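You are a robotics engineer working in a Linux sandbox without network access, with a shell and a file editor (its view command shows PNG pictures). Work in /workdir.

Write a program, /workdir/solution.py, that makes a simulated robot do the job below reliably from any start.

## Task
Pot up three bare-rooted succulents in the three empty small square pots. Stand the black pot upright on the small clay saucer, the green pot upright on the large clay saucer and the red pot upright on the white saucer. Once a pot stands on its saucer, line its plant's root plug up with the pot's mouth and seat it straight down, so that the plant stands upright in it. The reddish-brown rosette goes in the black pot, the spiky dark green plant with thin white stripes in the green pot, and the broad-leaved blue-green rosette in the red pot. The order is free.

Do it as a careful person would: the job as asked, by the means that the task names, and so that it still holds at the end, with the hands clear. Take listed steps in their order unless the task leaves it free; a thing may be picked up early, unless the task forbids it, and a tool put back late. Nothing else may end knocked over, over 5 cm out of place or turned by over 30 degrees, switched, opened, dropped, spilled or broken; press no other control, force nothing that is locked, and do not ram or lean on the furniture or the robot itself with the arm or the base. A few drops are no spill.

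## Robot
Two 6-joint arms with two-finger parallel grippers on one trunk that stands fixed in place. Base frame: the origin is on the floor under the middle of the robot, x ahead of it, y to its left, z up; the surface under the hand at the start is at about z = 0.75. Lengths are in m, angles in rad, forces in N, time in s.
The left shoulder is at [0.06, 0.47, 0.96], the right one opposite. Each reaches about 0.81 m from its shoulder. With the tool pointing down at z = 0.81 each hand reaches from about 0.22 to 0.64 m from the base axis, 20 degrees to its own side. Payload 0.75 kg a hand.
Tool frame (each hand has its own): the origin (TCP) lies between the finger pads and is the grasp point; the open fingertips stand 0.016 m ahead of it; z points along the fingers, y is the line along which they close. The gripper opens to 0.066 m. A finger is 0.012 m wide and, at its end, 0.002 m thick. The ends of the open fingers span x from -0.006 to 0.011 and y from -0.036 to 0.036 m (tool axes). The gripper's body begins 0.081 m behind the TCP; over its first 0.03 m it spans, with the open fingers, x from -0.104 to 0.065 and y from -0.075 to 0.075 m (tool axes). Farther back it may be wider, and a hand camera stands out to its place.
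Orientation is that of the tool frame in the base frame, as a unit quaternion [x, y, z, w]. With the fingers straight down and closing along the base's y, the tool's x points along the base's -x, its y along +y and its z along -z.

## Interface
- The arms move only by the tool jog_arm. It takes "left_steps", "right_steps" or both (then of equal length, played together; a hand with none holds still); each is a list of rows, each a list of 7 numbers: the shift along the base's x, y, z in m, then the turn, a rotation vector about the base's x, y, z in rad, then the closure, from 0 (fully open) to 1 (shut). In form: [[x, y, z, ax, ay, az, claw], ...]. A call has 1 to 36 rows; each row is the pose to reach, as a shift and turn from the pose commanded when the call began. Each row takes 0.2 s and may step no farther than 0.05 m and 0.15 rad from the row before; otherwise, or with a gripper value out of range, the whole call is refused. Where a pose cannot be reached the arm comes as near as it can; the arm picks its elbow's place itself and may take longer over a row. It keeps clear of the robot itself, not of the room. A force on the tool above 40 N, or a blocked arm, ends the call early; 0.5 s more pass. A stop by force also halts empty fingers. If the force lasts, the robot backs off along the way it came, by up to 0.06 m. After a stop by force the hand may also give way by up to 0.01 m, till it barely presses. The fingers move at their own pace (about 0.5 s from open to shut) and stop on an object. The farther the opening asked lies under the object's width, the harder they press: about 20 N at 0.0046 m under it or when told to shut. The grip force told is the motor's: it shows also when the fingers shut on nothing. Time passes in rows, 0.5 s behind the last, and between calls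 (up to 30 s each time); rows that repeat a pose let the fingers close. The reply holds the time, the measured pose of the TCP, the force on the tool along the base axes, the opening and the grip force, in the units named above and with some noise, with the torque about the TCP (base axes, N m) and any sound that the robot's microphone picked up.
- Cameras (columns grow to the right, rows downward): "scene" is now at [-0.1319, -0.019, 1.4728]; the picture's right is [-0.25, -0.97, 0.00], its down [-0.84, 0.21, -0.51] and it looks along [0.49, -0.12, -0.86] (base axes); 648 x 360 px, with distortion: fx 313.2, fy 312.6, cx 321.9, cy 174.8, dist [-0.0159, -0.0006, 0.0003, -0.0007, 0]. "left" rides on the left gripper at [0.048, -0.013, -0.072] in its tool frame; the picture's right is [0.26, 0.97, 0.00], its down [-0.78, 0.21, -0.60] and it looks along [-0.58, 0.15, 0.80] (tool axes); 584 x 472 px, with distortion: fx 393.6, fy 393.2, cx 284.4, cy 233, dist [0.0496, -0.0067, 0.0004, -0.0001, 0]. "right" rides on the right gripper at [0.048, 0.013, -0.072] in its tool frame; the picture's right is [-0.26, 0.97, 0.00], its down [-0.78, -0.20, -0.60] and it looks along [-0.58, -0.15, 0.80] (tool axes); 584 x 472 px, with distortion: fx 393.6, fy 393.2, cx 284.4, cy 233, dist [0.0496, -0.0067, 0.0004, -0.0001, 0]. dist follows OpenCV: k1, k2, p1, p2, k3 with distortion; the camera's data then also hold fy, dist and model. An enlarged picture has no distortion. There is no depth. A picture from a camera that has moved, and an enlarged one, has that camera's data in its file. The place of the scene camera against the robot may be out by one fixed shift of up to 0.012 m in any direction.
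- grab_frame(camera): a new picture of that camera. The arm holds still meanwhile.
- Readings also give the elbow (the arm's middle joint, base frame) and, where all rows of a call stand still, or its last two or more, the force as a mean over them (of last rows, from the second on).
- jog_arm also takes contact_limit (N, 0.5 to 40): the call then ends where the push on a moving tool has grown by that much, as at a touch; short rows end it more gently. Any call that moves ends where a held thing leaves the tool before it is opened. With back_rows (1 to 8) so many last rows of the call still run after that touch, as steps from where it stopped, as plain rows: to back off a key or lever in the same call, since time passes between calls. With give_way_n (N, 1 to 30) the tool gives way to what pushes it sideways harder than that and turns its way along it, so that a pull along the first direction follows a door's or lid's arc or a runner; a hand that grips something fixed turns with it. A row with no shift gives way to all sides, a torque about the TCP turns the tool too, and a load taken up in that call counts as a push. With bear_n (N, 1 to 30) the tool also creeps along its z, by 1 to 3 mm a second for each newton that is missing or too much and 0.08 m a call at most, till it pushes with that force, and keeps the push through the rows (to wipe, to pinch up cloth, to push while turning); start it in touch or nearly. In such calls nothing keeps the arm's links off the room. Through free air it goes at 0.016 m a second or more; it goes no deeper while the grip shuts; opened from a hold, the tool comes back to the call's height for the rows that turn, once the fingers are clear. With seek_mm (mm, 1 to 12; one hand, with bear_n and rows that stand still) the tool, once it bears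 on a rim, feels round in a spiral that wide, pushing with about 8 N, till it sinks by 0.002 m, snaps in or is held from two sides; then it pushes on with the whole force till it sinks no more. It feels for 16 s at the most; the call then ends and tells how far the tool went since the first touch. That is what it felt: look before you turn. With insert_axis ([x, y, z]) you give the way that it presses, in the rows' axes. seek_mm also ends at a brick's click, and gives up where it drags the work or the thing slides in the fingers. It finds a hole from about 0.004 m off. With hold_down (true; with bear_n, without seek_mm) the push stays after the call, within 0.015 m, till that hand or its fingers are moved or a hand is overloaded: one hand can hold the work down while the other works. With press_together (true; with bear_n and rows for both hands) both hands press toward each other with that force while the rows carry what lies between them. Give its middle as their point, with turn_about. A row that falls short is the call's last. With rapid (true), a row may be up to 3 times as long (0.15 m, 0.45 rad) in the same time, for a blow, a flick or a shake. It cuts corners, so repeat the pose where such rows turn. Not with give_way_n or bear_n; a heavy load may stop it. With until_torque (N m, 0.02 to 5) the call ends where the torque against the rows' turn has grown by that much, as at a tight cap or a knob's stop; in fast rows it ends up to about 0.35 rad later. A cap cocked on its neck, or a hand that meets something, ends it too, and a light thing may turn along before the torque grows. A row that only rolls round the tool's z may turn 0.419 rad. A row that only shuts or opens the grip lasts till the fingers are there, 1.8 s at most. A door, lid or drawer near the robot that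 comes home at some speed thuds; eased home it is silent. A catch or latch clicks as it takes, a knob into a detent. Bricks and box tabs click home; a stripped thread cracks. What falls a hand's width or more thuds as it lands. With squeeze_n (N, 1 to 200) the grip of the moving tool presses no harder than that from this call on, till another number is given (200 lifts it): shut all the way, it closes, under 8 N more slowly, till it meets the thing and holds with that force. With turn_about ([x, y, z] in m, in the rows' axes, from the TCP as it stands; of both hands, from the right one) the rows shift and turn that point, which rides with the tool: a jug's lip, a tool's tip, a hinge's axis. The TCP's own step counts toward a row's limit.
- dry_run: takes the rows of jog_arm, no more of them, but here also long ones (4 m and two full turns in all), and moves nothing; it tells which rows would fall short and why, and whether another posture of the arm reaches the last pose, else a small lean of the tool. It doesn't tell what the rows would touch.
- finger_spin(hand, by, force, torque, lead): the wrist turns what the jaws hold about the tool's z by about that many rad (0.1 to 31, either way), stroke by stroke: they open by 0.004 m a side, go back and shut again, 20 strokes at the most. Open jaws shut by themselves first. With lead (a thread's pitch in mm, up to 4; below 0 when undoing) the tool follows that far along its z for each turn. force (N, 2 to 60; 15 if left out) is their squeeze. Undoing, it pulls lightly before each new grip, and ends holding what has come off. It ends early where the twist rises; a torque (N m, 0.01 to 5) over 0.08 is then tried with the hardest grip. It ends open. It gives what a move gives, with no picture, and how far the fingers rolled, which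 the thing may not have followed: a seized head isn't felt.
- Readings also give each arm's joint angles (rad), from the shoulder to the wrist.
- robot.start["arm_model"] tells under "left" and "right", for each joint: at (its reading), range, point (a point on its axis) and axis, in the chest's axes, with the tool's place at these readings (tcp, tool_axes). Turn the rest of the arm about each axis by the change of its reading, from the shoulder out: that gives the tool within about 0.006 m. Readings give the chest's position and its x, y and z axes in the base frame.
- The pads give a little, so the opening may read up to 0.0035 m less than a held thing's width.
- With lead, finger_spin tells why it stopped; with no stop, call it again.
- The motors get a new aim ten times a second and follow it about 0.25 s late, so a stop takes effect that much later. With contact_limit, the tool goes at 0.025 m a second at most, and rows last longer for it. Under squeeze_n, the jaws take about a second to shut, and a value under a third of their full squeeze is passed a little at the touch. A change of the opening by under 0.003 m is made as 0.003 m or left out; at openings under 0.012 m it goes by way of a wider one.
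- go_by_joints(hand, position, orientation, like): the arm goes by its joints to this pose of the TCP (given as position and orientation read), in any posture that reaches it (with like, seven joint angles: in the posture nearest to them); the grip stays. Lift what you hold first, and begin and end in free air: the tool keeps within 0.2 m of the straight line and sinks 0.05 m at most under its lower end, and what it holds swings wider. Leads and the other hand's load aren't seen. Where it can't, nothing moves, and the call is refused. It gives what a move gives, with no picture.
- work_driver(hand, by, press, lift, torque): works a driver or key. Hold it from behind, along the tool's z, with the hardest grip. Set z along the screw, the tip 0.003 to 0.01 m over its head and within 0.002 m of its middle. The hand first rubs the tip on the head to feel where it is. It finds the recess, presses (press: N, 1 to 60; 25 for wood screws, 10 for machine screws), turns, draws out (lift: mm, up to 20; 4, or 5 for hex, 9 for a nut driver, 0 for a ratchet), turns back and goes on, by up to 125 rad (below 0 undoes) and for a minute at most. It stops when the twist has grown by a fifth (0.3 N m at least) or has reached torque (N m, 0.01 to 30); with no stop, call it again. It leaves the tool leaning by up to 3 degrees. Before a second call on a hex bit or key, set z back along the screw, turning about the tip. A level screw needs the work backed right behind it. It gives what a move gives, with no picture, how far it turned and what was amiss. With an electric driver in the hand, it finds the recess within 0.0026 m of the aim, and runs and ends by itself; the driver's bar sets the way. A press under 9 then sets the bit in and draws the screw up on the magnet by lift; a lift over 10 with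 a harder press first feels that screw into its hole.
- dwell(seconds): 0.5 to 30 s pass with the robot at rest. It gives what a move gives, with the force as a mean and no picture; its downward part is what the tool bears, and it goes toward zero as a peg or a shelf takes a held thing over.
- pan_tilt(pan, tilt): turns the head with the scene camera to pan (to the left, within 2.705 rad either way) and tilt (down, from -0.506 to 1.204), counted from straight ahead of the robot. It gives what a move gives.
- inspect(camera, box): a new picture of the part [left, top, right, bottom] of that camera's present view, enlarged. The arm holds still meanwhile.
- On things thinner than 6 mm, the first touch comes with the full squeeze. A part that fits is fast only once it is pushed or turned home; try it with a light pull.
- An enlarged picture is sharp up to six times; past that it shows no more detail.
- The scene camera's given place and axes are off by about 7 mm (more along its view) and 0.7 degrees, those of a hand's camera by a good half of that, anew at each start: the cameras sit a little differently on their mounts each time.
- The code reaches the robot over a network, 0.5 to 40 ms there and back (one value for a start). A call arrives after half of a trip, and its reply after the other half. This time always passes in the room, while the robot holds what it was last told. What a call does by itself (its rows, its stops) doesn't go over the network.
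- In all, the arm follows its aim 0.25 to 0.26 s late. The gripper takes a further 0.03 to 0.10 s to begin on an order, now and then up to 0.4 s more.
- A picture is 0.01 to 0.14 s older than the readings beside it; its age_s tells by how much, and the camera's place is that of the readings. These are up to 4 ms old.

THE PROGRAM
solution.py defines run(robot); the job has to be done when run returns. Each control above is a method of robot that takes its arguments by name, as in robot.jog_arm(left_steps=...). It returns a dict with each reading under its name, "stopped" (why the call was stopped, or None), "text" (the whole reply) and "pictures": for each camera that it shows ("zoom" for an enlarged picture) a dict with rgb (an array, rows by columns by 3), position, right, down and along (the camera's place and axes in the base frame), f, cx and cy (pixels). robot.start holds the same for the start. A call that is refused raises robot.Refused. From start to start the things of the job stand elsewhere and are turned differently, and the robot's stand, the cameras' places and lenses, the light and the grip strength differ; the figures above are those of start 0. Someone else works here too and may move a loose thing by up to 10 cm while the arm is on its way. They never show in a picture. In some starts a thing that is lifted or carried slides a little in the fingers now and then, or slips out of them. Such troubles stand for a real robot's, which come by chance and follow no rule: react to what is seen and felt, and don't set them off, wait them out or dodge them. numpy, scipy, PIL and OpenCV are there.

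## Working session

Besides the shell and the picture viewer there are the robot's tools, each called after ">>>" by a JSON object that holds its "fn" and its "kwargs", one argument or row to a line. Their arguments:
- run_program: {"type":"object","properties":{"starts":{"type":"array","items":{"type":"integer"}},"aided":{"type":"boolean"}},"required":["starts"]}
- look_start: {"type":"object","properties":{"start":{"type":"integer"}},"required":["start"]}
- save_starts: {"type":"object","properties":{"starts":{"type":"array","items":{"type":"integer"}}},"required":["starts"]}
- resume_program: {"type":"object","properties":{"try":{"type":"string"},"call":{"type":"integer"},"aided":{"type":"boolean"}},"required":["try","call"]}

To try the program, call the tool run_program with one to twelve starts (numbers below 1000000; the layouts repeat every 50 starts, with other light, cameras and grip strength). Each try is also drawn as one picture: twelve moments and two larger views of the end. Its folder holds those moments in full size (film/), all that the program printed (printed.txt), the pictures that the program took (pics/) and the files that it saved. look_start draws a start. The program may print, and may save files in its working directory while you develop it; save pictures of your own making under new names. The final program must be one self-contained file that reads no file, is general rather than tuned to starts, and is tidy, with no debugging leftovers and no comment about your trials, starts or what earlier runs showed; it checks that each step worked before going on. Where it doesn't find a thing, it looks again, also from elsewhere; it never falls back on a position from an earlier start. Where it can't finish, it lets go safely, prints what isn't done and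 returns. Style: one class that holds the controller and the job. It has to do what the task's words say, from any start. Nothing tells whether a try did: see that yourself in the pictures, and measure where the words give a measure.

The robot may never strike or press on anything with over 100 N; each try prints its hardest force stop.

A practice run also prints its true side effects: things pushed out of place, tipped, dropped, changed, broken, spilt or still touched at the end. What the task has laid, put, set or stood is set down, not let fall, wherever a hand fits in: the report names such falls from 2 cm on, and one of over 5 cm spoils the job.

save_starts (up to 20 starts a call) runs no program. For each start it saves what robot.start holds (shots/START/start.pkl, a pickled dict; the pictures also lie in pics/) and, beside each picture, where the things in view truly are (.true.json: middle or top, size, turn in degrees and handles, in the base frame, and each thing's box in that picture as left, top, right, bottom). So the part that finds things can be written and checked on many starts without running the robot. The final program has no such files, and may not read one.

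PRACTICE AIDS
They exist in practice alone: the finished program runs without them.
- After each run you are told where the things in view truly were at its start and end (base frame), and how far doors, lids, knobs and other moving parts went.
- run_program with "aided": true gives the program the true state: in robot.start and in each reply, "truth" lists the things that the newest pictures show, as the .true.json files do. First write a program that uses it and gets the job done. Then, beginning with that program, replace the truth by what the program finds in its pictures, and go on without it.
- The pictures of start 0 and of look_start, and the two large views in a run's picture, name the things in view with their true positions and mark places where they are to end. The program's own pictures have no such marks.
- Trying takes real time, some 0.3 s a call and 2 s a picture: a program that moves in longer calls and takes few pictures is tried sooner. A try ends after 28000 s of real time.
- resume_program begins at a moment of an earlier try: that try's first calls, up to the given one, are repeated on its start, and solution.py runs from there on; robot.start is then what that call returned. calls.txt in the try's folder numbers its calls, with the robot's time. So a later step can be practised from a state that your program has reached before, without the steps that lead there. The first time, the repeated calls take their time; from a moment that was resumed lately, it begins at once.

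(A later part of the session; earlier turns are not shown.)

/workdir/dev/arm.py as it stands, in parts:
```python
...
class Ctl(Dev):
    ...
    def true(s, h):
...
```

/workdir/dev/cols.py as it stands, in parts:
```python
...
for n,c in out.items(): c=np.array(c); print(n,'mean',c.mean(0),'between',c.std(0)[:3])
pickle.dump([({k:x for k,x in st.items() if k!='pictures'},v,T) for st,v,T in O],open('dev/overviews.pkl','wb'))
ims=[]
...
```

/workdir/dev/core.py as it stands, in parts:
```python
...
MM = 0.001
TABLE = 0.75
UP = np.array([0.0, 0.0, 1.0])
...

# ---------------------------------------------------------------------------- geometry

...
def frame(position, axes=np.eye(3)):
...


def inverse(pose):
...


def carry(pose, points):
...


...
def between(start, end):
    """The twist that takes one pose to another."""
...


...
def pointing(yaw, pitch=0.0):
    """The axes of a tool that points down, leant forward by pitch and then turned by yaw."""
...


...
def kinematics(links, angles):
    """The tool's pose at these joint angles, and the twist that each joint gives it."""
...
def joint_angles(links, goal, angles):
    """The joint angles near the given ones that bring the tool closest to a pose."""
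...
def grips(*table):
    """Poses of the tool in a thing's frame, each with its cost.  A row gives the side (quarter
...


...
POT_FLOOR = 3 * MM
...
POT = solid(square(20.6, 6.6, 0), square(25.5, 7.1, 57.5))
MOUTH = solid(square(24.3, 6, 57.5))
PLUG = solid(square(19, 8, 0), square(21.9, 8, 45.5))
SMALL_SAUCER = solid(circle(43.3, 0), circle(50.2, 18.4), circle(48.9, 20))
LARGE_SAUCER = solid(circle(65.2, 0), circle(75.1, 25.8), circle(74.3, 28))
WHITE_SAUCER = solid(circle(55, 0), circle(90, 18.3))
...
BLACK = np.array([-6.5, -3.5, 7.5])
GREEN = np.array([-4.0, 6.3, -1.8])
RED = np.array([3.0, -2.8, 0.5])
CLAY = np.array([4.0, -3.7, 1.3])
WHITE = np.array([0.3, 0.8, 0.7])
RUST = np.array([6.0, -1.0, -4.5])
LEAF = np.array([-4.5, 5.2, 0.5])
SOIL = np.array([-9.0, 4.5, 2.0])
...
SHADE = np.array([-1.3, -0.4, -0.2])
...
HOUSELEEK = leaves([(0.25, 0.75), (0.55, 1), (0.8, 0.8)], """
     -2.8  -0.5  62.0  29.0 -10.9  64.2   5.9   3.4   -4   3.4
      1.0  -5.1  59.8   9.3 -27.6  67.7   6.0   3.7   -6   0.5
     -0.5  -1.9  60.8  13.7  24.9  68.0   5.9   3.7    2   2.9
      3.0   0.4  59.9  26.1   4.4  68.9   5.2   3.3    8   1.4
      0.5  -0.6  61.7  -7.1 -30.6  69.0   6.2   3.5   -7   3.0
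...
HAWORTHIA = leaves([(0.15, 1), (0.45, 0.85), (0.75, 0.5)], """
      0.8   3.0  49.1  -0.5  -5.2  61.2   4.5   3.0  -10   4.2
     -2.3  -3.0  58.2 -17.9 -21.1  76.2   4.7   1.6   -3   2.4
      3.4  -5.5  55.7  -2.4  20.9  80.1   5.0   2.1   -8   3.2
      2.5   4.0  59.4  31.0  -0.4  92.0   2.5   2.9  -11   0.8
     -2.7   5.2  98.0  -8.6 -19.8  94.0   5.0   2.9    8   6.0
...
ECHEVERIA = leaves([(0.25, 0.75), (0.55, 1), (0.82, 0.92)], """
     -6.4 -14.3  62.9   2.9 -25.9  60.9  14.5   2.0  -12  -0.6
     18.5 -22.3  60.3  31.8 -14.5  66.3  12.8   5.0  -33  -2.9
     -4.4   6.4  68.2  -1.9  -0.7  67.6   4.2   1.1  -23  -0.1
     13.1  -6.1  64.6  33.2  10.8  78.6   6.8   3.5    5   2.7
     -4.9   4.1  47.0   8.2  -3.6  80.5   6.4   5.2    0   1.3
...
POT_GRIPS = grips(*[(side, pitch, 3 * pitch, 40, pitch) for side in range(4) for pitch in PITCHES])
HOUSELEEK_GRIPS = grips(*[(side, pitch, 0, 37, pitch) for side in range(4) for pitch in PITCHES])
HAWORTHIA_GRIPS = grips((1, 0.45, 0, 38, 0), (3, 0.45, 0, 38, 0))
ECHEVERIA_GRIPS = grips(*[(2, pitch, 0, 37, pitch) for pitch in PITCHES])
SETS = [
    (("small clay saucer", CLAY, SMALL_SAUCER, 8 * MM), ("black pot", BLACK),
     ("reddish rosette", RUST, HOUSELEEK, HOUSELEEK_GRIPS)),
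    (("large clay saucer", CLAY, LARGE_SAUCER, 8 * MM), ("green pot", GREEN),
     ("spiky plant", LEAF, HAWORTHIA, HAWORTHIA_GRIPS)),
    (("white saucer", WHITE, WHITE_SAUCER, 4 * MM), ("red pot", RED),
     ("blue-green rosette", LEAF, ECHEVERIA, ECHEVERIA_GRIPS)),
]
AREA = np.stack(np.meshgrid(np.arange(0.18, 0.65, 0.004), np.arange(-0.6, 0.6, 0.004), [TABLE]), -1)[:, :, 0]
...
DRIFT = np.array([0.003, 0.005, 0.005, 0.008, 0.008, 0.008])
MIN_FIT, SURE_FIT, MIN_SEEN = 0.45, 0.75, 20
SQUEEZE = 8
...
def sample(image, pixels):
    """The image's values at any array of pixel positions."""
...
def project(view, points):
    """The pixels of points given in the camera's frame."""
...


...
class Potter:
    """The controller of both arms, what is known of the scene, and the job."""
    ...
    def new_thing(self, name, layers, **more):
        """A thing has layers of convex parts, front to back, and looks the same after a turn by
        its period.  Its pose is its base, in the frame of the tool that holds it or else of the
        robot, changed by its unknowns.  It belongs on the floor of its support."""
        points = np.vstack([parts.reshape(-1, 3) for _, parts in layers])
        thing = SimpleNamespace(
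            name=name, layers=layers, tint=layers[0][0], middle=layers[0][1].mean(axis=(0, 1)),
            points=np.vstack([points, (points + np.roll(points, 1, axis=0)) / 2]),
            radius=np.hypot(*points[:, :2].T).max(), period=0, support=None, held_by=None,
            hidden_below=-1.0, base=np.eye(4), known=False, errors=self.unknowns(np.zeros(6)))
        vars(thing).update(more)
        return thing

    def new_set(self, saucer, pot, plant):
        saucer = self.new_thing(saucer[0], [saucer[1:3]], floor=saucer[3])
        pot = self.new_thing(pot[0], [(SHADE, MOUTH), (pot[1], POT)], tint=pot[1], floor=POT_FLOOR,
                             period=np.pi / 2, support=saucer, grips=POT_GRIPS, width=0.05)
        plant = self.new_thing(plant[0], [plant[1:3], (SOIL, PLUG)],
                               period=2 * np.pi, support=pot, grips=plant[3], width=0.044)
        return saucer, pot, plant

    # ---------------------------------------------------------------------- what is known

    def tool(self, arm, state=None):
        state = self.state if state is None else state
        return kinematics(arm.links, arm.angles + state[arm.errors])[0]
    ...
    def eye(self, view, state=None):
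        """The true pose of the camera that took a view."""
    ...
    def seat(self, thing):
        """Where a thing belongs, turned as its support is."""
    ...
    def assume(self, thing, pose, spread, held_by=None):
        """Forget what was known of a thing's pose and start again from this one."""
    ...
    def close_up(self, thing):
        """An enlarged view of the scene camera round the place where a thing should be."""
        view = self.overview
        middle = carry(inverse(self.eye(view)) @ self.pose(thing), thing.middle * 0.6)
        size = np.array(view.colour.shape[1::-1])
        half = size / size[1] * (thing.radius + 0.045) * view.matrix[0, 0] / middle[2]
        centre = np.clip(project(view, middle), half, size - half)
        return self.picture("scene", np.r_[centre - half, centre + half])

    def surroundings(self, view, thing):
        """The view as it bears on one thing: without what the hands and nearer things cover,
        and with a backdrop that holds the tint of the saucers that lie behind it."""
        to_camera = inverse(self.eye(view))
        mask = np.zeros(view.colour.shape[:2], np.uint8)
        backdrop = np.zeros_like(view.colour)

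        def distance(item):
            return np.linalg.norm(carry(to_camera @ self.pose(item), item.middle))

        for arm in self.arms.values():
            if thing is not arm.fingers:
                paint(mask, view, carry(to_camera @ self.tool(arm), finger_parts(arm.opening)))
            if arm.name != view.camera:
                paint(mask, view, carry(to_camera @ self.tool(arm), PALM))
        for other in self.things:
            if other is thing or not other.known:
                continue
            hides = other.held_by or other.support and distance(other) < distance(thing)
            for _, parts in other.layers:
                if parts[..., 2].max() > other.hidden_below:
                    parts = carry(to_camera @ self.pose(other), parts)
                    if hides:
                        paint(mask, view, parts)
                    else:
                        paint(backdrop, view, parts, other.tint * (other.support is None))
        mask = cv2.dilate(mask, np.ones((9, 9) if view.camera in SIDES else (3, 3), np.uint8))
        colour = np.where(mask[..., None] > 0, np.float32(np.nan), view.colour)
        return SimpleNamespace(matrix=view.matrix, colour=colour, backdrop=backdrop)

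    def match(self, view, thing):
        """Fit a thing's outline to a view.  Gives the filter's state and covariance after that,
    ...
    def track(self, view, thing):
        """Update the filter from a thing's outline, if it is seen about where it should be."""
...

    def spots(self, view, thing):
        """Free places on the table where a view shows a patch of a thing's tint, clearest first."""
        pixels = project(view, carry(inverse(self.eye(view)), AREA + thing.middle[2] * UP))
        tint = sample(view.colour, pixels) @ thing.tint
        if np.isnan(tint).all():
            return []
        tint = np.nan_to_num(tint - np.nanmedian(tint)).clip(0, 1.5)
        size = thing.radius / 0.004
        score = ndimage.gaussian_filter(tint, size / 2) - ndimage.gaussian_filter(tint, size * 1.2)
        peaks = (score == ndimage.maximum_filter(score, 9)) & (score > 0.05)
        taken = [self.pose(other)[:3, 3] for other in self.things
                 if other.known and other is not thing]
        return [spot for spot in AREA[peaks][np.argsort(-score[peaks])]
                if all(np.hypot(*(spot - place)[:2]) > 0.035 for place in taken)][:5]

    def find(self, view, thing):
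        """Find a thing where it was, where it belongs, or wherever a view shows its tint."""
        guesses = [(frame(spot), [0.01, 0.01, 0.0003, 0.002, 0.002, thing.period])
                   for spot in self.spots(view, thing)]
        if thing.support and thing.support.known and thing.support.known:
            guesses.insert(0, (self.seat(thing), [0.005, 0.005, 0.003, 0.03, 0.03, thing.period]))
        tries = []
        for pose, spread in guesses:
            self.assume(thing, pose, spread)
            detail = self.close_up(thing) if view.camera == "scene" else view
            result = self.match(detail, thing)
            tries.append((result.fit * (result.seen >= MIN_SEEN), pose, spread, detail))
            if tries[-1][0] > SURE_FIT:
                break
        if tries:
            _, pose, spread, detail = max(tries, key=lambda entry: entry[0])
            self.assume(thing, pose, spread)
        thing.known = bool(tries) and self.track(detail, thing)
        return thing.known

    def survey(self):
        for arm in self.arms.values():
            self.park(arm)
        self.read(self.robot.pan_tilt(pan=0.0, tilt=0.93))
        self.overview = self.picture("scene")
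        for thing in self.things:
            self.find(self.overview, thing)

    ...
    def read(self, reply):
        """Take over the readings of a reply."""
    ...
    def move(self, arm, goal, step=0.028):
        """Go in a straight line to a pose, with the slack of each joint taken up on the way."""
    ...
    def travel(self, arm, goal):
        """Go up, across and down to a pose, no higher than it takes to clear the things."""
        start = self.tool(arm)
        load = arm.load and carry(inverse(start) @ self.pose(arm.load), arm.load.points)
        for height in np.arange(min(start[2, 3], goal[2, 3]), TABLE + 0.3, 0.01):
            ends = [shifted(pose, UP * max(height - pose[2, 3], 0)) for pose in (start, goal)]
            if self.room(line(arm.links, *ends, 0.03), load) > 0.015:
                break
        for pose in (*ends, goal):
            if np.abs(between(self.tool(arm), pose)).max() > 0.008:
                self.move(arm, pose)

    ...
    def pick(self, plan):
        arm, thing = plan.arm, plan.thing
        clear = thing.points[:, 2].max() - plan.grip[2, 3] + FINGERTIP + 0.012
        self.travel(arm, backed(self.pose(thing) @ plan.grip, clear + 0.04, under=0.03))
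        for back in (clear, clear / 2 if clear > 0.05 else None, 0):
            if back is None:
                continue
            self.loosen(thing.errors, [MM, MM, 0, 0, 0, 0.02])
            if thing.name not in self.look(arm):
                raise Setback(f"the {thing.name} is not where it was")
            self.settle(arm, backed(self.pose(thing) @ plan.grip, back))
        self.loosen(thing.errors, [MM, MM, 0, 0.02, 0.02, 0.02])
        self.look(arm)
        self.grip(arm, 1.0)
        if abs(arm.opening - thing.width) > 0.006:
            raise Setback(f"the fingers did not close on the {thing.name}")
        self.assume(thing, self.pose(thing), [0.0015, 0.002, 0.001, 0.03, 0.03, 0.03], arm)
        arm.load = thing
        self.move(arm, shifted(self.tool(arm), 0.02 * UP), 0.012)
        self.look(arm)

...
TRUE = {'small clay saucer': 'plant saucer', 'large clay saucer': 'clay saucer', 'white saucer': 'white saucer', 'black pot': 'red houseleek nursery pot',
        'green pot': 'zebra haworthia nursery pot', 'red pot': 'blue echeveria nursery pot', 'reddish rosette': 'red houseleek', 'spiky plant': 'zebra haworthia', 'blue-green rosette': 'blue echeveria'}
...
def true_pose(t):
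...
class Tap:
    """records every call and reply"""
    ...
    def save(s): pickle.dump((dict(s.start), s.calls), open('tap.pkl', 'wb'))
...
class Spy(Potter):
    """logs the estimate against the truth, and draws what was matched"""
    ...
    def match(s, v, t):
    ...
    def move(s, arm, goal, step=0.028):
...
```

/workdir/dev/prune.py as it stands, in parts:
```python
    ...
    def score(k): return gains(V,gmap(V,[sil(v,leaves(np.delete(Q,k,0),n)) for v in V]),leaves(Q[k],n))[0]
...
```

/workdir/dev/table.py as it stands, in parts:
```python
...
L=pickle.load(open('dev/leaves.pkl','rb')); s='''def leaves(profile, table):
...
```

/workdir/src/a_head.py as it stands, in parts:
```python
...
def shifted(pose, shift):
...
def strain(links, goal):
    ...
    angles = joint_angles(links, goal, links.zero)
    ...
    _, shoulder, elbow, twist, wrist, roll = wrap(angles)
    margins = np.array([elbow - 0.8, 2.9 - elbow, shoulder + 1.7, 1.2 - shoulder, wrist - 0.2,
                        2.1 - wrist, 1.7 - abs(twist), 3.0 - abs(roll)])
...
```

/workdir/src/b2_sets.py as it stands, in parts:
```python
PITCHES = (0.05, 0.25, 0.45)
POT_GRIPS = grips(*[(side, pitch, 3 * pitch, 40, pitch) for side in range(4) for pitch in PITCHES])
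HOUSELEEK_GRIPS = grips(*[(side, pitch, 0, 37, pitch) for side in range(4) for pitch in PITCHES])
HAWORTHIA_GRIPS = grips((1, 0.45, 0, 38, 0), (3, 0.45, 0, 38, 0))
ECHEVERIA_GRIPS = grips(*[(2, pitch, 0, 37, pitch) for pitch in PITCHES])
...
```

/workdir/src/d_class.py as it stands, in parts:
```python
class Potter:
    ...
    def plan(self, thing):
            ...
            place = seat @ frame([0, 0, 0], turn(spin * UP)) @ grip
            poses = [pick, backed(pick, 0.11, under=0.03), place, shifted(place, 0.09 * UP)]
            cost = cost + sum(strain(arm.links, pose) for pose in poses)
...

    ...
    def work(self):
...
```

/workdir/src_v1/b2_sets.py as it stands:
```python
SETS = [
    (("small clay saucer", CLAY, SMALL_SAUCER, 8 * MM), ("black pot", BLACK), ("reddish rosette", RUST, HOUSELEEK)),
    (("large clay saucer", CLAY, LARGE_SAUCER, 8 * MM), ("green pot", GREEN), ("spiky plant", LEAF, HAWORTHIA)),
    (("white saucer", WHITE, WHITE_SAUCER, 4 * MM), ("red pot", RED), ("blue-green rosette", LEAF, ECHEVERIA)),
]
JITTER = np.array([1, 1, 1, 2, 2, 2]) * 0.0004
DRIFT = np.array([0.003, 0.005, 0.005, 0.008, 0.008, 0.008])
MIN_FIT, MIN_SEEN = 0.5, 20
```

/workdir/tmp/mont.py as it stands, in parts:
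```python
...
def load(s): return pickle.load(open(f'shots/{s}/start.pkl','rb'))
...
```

View /workdir/tmp/g.png

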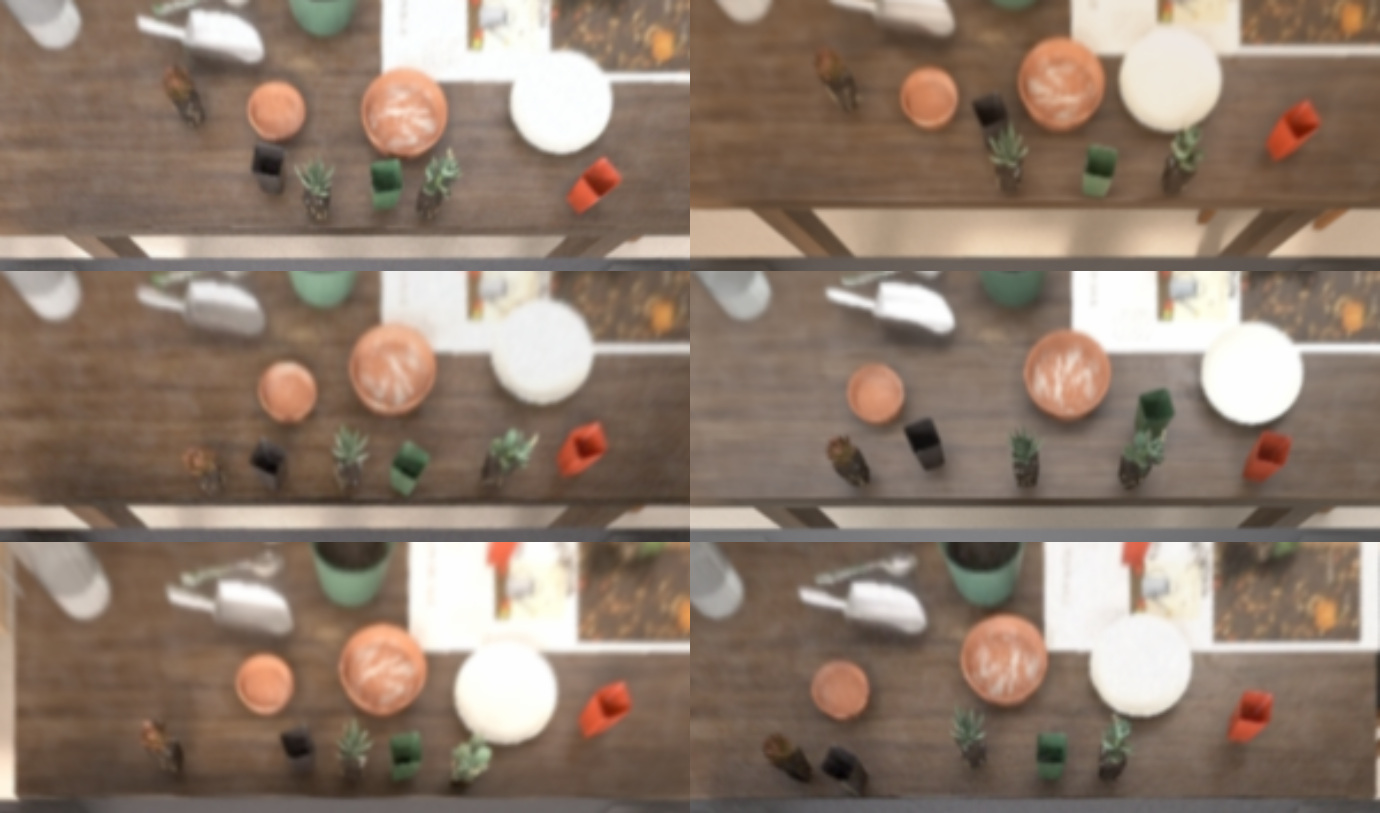

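```bash
cd /workdir && cat > tmp/t12.py <<'E'
import sys; sys.path[:0]=['dev','tmp']
from core import *
O=pickle.load(open('dev/overviews.pkl','rb'))
class Fake:
    def __init__(s,start): s.start=start
H={'small clay saucer':(.25,.11,.5),'large clay saucer':(.2,.06,.55),'white saucer':(-.24,-.2,1.2),'black pot':(-.11,-.15,-.8),'green pot':(-.49,.12,-.3),'red pot':(.82,.19,-.1),'reddish rosette':(.13,.16,-.3),'spiky plant':(-.32,.04,0),'blue-green rosette':(-.34,.04,.1)}
M=np.array([[1,-1,0],[0,1,-1],[1/3]*3]).T; R={}
for st,v,T in O:
    p=Potter(Fake(st))
    for t in p.things:
        col=sample(v.colour,project(v,carry(inverse(v.pose),AREA+(t.middle[2]*.8)*UP)))@M; col-=np.nanmedian(col,(0,1)); h=np.array(H[t.name])
        sig=np.array([.05+.2*abs(h[0]),.06,.4]); patch=np.nan_to_num(np.exp(-.5*(((col-h)/sig)**2).sum(-1)))
        size=t.radius/.004; score=ndimage.gaussian_filter(patch,size/2.5)-.7*ndimage.gaussian_filter(patch,size*1.2)
        peaks=(score==ndimage.maximum_filter(score,9))&(score>.02); S=AREA[peaks][np.argsort(-score[peaks])]; sc=np.sort(score[peaks])[::-1]
        keep=[all(np.hypot(*(q-T[o.name][:3,3])[:2])>.035 for o in p.things[:[x.name for x in p.things].index(t.name)]) for q in S]; S,sc=S[keep],sc[keep]
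        d=np.linalg.norm(S[:,:2]-T[t.name][:2,3],axis=1); k=np.argmin(d+.002*np.arange(len(d))); R.setdefault(t.name,[]).append('%d/%d:%.0f(%.2f)'%(k,len(d),d[k]*1e3,sc[k]))
for n,r in R.items(): print(n,*r)
E
python3 tmp/t12.py
```

```text
small clay saucer 0/11:18(0.49) 0/11:12(0.53) 0/14:6(0.57) 0/8:29(0.47) 0/12:7(0.51) 1/15:21(0.50) 0/9:15(0.56) 0/9:14(0.55) 0/13:8(0.50) 0/12:5(0.62) 0/14:21(0.52) 0/12:10(0.51)
large clay saucer 0/8:33(0.34) 0/9:27(0.36) 0/7:44(0.42) 0/7:7(0.35) 0/9:39(0.35) 0/9:35(0.41) 0/10:25(0.41) 0/5:33(0.37) 0/8:18(0.36) 0/9:32(0.35) 0/9:9(0.40) 0/6:21(0.33)
white saucer 0/4:18(0.46) 0/7:19(0.60) 0/7:19(0.65) 0/3:14(0.16) 0/6:28(0.60) 0/6:26(0.44) 0/5:17(0.54) 0/8:18(0.66) 1/5:10(0.55) 0/8:25(0.62) 0/5:14(0.17) 0/5:22(0.60)
black pot 0/12:17(0.35) 0/12:14(0.48) 2/22:13(0.37) 3/12:16(0.10) 1/14:10(0.37) 1/25:20(0.33) 1/18:14(0.39) 0/19:8(0.39) 1/17:11(0.39) 1/16:8(0.33) 0/14:23(0.30) 0/15:13(0.43)
green pot 1/5:22(0.26) 0/5:17(0.37) 0/8:16(0.41) 3/4:26(0.13) 0/10:17(0.34) 0/9:19(0.38) 1/5:21(0.39) 0/6:15(0.38) 1/5:21(0.31) 1/8:13(0.28) 0/7:24(0.24) 0/5:19(0.30)
red pot 0/4:20(0.26) 1/3:24(0.25) 0/2:30(0.46) 0/4:26(0.26) 1/3:19(0.26) 2/5:22(0.26) 0/3:23(0.31) 0/4:14(0.33) 1/3:20(0.23) 1/3:17(0.29) 1/4:21(0.19) 1/4:23(0.24)
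reddish rosette 0/51:15(0.37) 0/49:15(0.39) 1/48:9(0.33) 1/45:18(0.19) 0/44:10(0.37) 1/47:19(0.25) 0/45:10(0.45) 1/47:15(0.32) 3/51:12(0.28) 0/50:21(0.32) 0/45:15(0.40) 0/40:11(0.37)
spiky plant 1/9:12(0.37) 0/6:15(0.48) 0/7:12(0.45) 2/6:17(0.11) 1/10:7(0.40) 0/10:10(0.41) 0/8:13(0.49) 0/7:16(0.41) 0/4:19(0.43) 0/8:9(0.46) 3/11:10(0.29) 0/6:12(0.40)
blue-green rosette 2/7:31(0.38) 0/5:30(0.34) 0/6:24(0.39) 1/3:30(0.19) 0/7:3(0.44) 1/8:32(0.36) 0/4:17(0.38) 0/6:15(0.33) 0/3:29(0.33) 0/6:18(0.33) 0/9:8(0.47) 1/5:28(0.37)
```

```bash
cd /workdir && python3 - <<'E'
def sub(f,a,b):
    s=open(f).read(); assert s.count(a)==1,(f,a,s.count(a)); open(f,'w').write(s.replace(a,b))
open('dev/ed.py','w').write('''def sub(f,a,b):
    f='/workdir/'+f; s=open(f).read(); assert s.count(a)==1,(f,a,s.count(a)); open(f,'w').write(s.replace(a,b))
def cut(f,a,b,new):
    f='/workdir/'+f; s=open(f).read(); assert s.count(a)==1,(f,a,s.count(a)); i=s.index(a); j=s.index(b,i+len(a)) if b else len(s); open(f,'w').write(s[:i]+new+s[j:])
''')
import sys; sys.path.insert(0,'dev')
from ed import *
cut('src/b2_sets.py','SETS = [','AREA =','''# Each thing: its name, its tint, its hue, and its shape and floor or its leaves and grips.  The hue
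# is by how much log red/green, log green/blue and log brightness differ from the table's.
SETS = [
    (("white saucer", WHITE, (-0.24, -0.2, 1.1), WHITE_SAUCER, 4 * MM),
     ("red pot", RED, (0.82, 0.19, -0.1)),
     ("blue-green rosette", LEAF, (-0.34, 0.04, 0.1), ECHEVERIA, ECHEVERIA_GRIPS)),
    (("large clay saucer", CLAY, (0.18, 0.05, 0.55), LARGE_SAUCER, 8 * MM),
     ("green pot", GREEN, (-0.49, 0.12, -0.3)),
     ("spiky plant", LEAF, (-0.32, 0.04, -0.1), HAWORTHIA, HAWORTHIA_GRIPS)),
    (("small clay saucer", CLAY, (0.25, 0.11, 0.5), SMALL_SAUCER, 8 * MM),
     ("black pot", BLACK, (-0.11, -0.15, -0.8)),
     ("reddish rosette", RUST, (0.13, 0.16, -0.3), HOUSELEEK, HOUSELEEK_GRIPS)),
]
HUES = np.array([[1, -1, 0], [0, 1, -1], [1 / 3, 1 / 3, 1 / 3]]).T
''')
sub('src/b2_sets.py','0.45, 0.75, 20','0.45, 0.62, 20')
D='src/d_class.py'
cut(D,'    def new_set(','    # ------','''    def new_set(self, saucer, pot, plant):
        name, tint, hue, shape, floor = saucer
        saucer = self.new_thing(name, [(tint, shape)], hue=hue, floor=floor)
        name, tint, hue = pot
        pot = self.new_thing(name, [(SHADE, MOUTH), (tint, POT)], hue=hue, floor=POT_FLOOR,
                             period=np.pi / 2, support=saucer, grips=POT_GRIPS, width=0.05)
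        name, tint, hue, foliage, holds = plant
        plant = self.new_thing(name, [(tint, foliage), (SOIL, PLUG)], hue=hue,
                               period=2 * np.pi, support=pot, grips=holds, width=0.044)
        return saucer, pot, plant

''')
sub(D,"tint=layers[0][0], middle=layers[0][1].mean(axis=(0, 1)),","middle=points.mean(axis=0), carried=False,")
sub(D,"other.tint * (other.support is None)","tint * (other.support is None)")
sub(D,"            for _, parts in other.layers:","            for tint, parts in other.layers:")
sub(D,"thing.middle * 0.6)","thing.middle * 0.8)")
cut(D,'    def spots(','    def survey','''    def spots(self, view, thing):
        """Free places on the table where a view shows a patch of a thing's hue, clearest first."""
        pixels = project(view, carry(inverse(self.eye(view)), AREA + thing.middle[2] * UP))
        hues = sample(view.colour, pixels) @ HUES
        if np.isnan(hues).all():
            return []
        misses = hues - np.nanmedian(hues, axis=(0, 1)) - thing.hue
        misses /= [0.05 + 0.2 * abs(thing.hue[0]), 0.06, 0.5]
        patch = np.nan_to_num(np.exp(-0.5 * np.sum(misses ** 2, axis=-1)))
        inner, outer = (ndimage.gaussian_filter(patch, share * thing.radius / CELL)
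                        for share in (0.45, 1.2))
        score = inner - 0.7 * outer
        peaks = (score == ndimage.maximum_filter(score, 9)) & (score > 0.03)
        taken = [self.pose(other)[:3, 3] for other in self.things
                 if other.known and other is not thing]
        return [spot for spot in AREA[peaks][np.argsort(-score[peaks])]
                if all(np.hypot(*(spot - place)[:2]) > 0.035 for place in taken)][:7]

    def find(self, view, thing):
        """Find a thing where it was, where it belongs, or wherever a view shows its hue."""
        wide = 0.006 + thing.radius / 5
        guesses = [(frame(spot), [wide, wide, 0.0003, 0.002, 0.002, thing.period])
                   for spot in self.spots(view, thing)]
        if thing.carried and thing.support.known:
            guesses.insert(0, (self.seat(thing), [0.005, 0.005, 0.003, 0.03, 0.03, thing.period]))
        tries = []
        for pose, spread in guesses:
            self.assume(thing, pose, spread)
            detail = self.close_up(thing) if view.camera == "scene" else view
            result = self.match(detail, thing)
            tries.append((result.fit * (result.seen >= MIN_SEEN), pose, spread, detail))
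            if tries[-1][0] > SURE_FIT:
                break
        if tries:
            _, pose, spread, detail = max(tries, key=lambda entry: entry[0])
            self.assume(thing, pose, spread)
        thing.known = bool(tries) and self.track(detail, thing)
        return thing.known

''')
sub(D,"        arm.load = thing\n","        arm.load, thing.carried = thing, True\n")
sub(D,'''        for pose in (*ends, goal):
            if np.abs(between(self.tool(arm), pose)).max() > 0.008:
                self.move(arm, pose)''','''        for last, pose in zip((start, *ends), (*ends, goal)):
            if not np.allclose(last, pose):
                self.move(arm, pose)''')
cut('src/b2_sets.py','AREA =','JITTER','''CELL = 4 * MM
AREA = np.moveaxis(np.mgrid[0.2:0.63:CELL, -0.6:0.6:CELL, TABLE:1][..., 0], 0, -1)
''')
E
python3 dev/mk.py dev/x3.py; cat > dev/lay.py <<'E'
import sys,time,json,glob; sys.path[:0]=['dev','tmp']
from core import *
class Fake:
    def __init__(s,start): s.start=start
def layout(s):
    start=pickle.load(open(f'shots/{s}/start.pkl','rb')); p=Potter(Fake(start)); T={}
    for f in glob.glob(f'shots/{s}/pics/*.true.json')+glob.glob(f'shots/{s}/*.true.json'):
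        J=json.load(open(f)); J=J if isinstance(J,list) else J.get('things',J)
        for t in J:
            if 'centre' in t: T[t['name']]=t
    if any(TRUE[t.name] not in T for t in p.things): return None
    for t in p.things: p.assume(t,true_pose(T[TRUE[t.name]]),np.zeros(6))
    p.T=T; return p
E
cat > tmp/t13.py <<'E'
import sys; sys.path[:0]=['dev']
from lay import *
np.set_printoptions(precision=2); print(AREA.shape,AREA[0,0])
p=layout(8); L=p.arms['right'].links; print(L.points,L.tool[:3,3],L.zero)
for r in (.6,.64,.66,.68):
  for z in (.06,.15):
    print(r,z,[ (lambda q:np.round(q[[1,2,4]],2).tolist() if np.abs(between(kinematics(L,q)[0],g)).max()<.001 else None)(joint_angles(L,g,L.zero)) for pitch in (.25,.45,.6,.75) for g in [frame([.06+r*.7,-.47+r*.714,.75+z],pointing(.795,pitch))]])
R=[]
for s in range(30):
    p=layout(s)
    if p: R.append(min(np.hypot(*(p.pose(p.things[1])[:2,3]-a.links.points[0,:2])) for a in p.arms.values()))
print(np.sort(R).round(3).tolist())
E
python3 tmp/t13.py; grep -h -o "elbow.\{0,200\}" runs/0*/printed.txt | head -3
```

```text
(108, 300, 3) [ 0.2  -0.6   0.75]
[[ 0.06 -0.47  0.91]
 [ 0.06 -0.47  0.96]
 [ 0.11 -0.41  1.25]
 [ 0.24 -0.25  1.28]
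 [ 0.31 -0.18  1.29]
 [ 0.31 -0.18  1.18]] [ 0.3  -0.18  1.09] [0.87 0.08 1.37 0.   1.7  0.87]
0.6 0.06 [[0.88, 1.04, 0.97], [0.77, 1.31, 0.62], [0.72, 1.47, 0.36], [0.69, 1.59, 0.11]]
0.6 0.15 [[0.78, 0.92, 1.19], [0.64, 1.23, 0.83], [0.57, 1.41, 0.57], [0.52, 1.55, 0.32]]
0.64 0.06 [[1.09, 0.62, 1.18], [0.91, 1.03, 0.75], [0.84, 1.22, 0.48], [0.8, 1.37, 0.22]]
0.64 0.15 [[1.12, 0.26, 1.51], [0.8, 0.92, 0.97], [0.7, 1.15, 0.68], [0.65, 1.33, 0.42]]
0.66 0.06 [None, [1.0, 0.85, 0.84], [0.91, 1.08, 0.55], [0.86, 1.25, 0.28]]
0.66 0.15 [None, [0.91, 0.71, 1.07], [0.79, 1.0, 0.75], [0.71, 1.2, 0.48]]
0.68 0.06 [None, [1.13, 0.59, 0.97], [0.99, 0.91, 0.64], [0.93, 1.11, 0.35]]
0.68 0.15 [None, [1.13, 0.29, 1.27], [0.88, 0.82, 0.84], [0.79, 1.06, 0.54]]
[0.539, 0.547, 0.566, 0.566, 0.571, 0.572, 0.573, 0.575, 0.578, 0.58, 0.581, 0.583, 0.583, 0.587, 0.588, 0.61, 0.613, 0.615, 0.622, 0.626, 0.631, 0.635, 0.642, 0.648, 0.653, 0.654, 0.662, 0.664]
elbow: [0.1749, 0.31, 1.1939]
elbow: [0.1409, -0.439, 1.2531]
elbow', 'right_position', 'right_orientation', 'right_wrist_force', 'right_wrist_torque', 'right_gripper_width', 'right_finger_force', 'right_joint angles', 'right_elbow', "left joints allow a turn about t
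```

```bash
cd /workdir && python3 - <<'E'
import sys; sys.path.insert(0,'dev')
from ed import *
sub('src/b2_sets.py','PITCHES = (0.05, 0.25, 0.45)','PITCHES = (0.05, 0.25, 0.45, 0.6)')
sub('src/b2_sets.py','grips((1, 0.45, 0, 38, 0), (3, 0.45, 0, 38, 0))','grips(*[(side, pitch, 0, 38, pitch) for side in (1, 3) for pitch in PITCHES[2:]])')
sub('src/a_head.py','[elbow - 0.8,','[elbow - 0.75,')
sub('src/d_class.py','shifted(place, 0.09 * UP)','shifted(place, 0.07 * UP)')
E
cat > dev/x4.py <<'E'
def run(robot):
    robot = Tap(robot); p = Spy(robot)
    try: p.work()
    finally: robot.save()
E
python3 dev/mk.py dev/x4.py
```

```text
(no output)
```

>>> {"fn": "run_program", "kwargs": {
  "starts": [4],
  "aided": true
}}

```text
start 4: the program ran to its end; ended at 522 s after 329 calls; force stops 0; side effects: none; picture: runs/016_start4/film.png
truly, at the start (base frame, m): red houseleek nursery pot middle [0.283, 0.076, 0.779], turned 20.0 degrees; pot saucer top [0.412, 0.138, 0.758], turned -85.0 degrees; zebra haworthia nursery pot middle [0.272, -0.105, 0.779], turned -81.0 degrees; clay saucer top [0.433, -0.07, 0.758], turned 115.0 degrees; blue echeveria nursery pot middle [0.353, -0.452, 0.779], turned -70.0 degrees; saucer top [0.395, -0.288, 0.754], turned -91.0 degrees; red houseleek middle [0.288, 0.31, 0.793], turned 73.0 degrees; pot spare top [0.283, 0.076, 0.753], turned 20.0 degrees; zebra haworthia middle [0.268, -0.019, 0.803], turned -94.0 degrees; blue echeveria middle [0.251, -0.207, 0.797], turned 175.0 degrees; pot red top [0.353, -0.452, 0.753], turned -70.0 degrees; plant saucer middle [0.412, 0.138, 0.76], turned -85.0 degrees; clay saucer middle [0.433, -0.07, 0.764], turned 115.0 degrees; white saucer middle [0.395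, -0.288, 0.761], turned -91.0 degrees; metal scoop middle [0.545, 0.2, 0.771], turned 82.0 degrees; green echeveria middle [0.655, -0.281, 0.801], turned -89.0 degrees
truly, at the end (base frame, m): red houseleek nursery pot middle [0.408, 0.14, 0.787], turned 47.0 degrees; pot saucer top [0.412, 0.138, 0.758], turned -85.0 degrees; zebra haworthia nursery pot middle [0.434, -0.071, 0.787], turned -132.0 degrees; clay saucer top [0.433, -0.07, 0.758], turned 115.0 degrees; blue echeveria nursery pot middle [0.394, -0.288, 0.783], turned -61.0 degrees; saucer top [0.395, -0.288, 0.754], turned -91.0 degrees; red houseleek middle [0.408, 0.139, 0.804], turned -43.0 degrees; pot spare top [0.408, 0.14, 0.761], turned 47.0 degrees; zebra haworthia middle [0.436, -0.073, 0.814], turned -43.0 degrees; pot spare top [0.434, -0.071, 0.761], turned -132.0 degrees; blue echeveria middle [0.251, -0.21, 0.797], turned 173.0 degrees; pot red top [0.394, -0.288, 0.757], turned -61.0 degrees; white saucer middle [0.395, -0.288, 0.761], turned -91.0 degrees; watering jug middle [0.585, 0.485, 0.822], turned 110.0 degrees; green echeveria middle [0.655, -0.281, 0.801], turned -89.0 degrees; plant saucer middle [0.412, 0.138, 0.76], turned -85.0 degrees
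truly, parts that move: plant mister trigger turns from 0 (shut) to 20 (open) degrees: -0 at the start, -0 to -0 on the way, -0 at the end
the fingers did not close on the blue-green rosette
the spiky plant is not where it was
the fingers did not close on the spiky plant
the fingers did not close on the spiky plant
```

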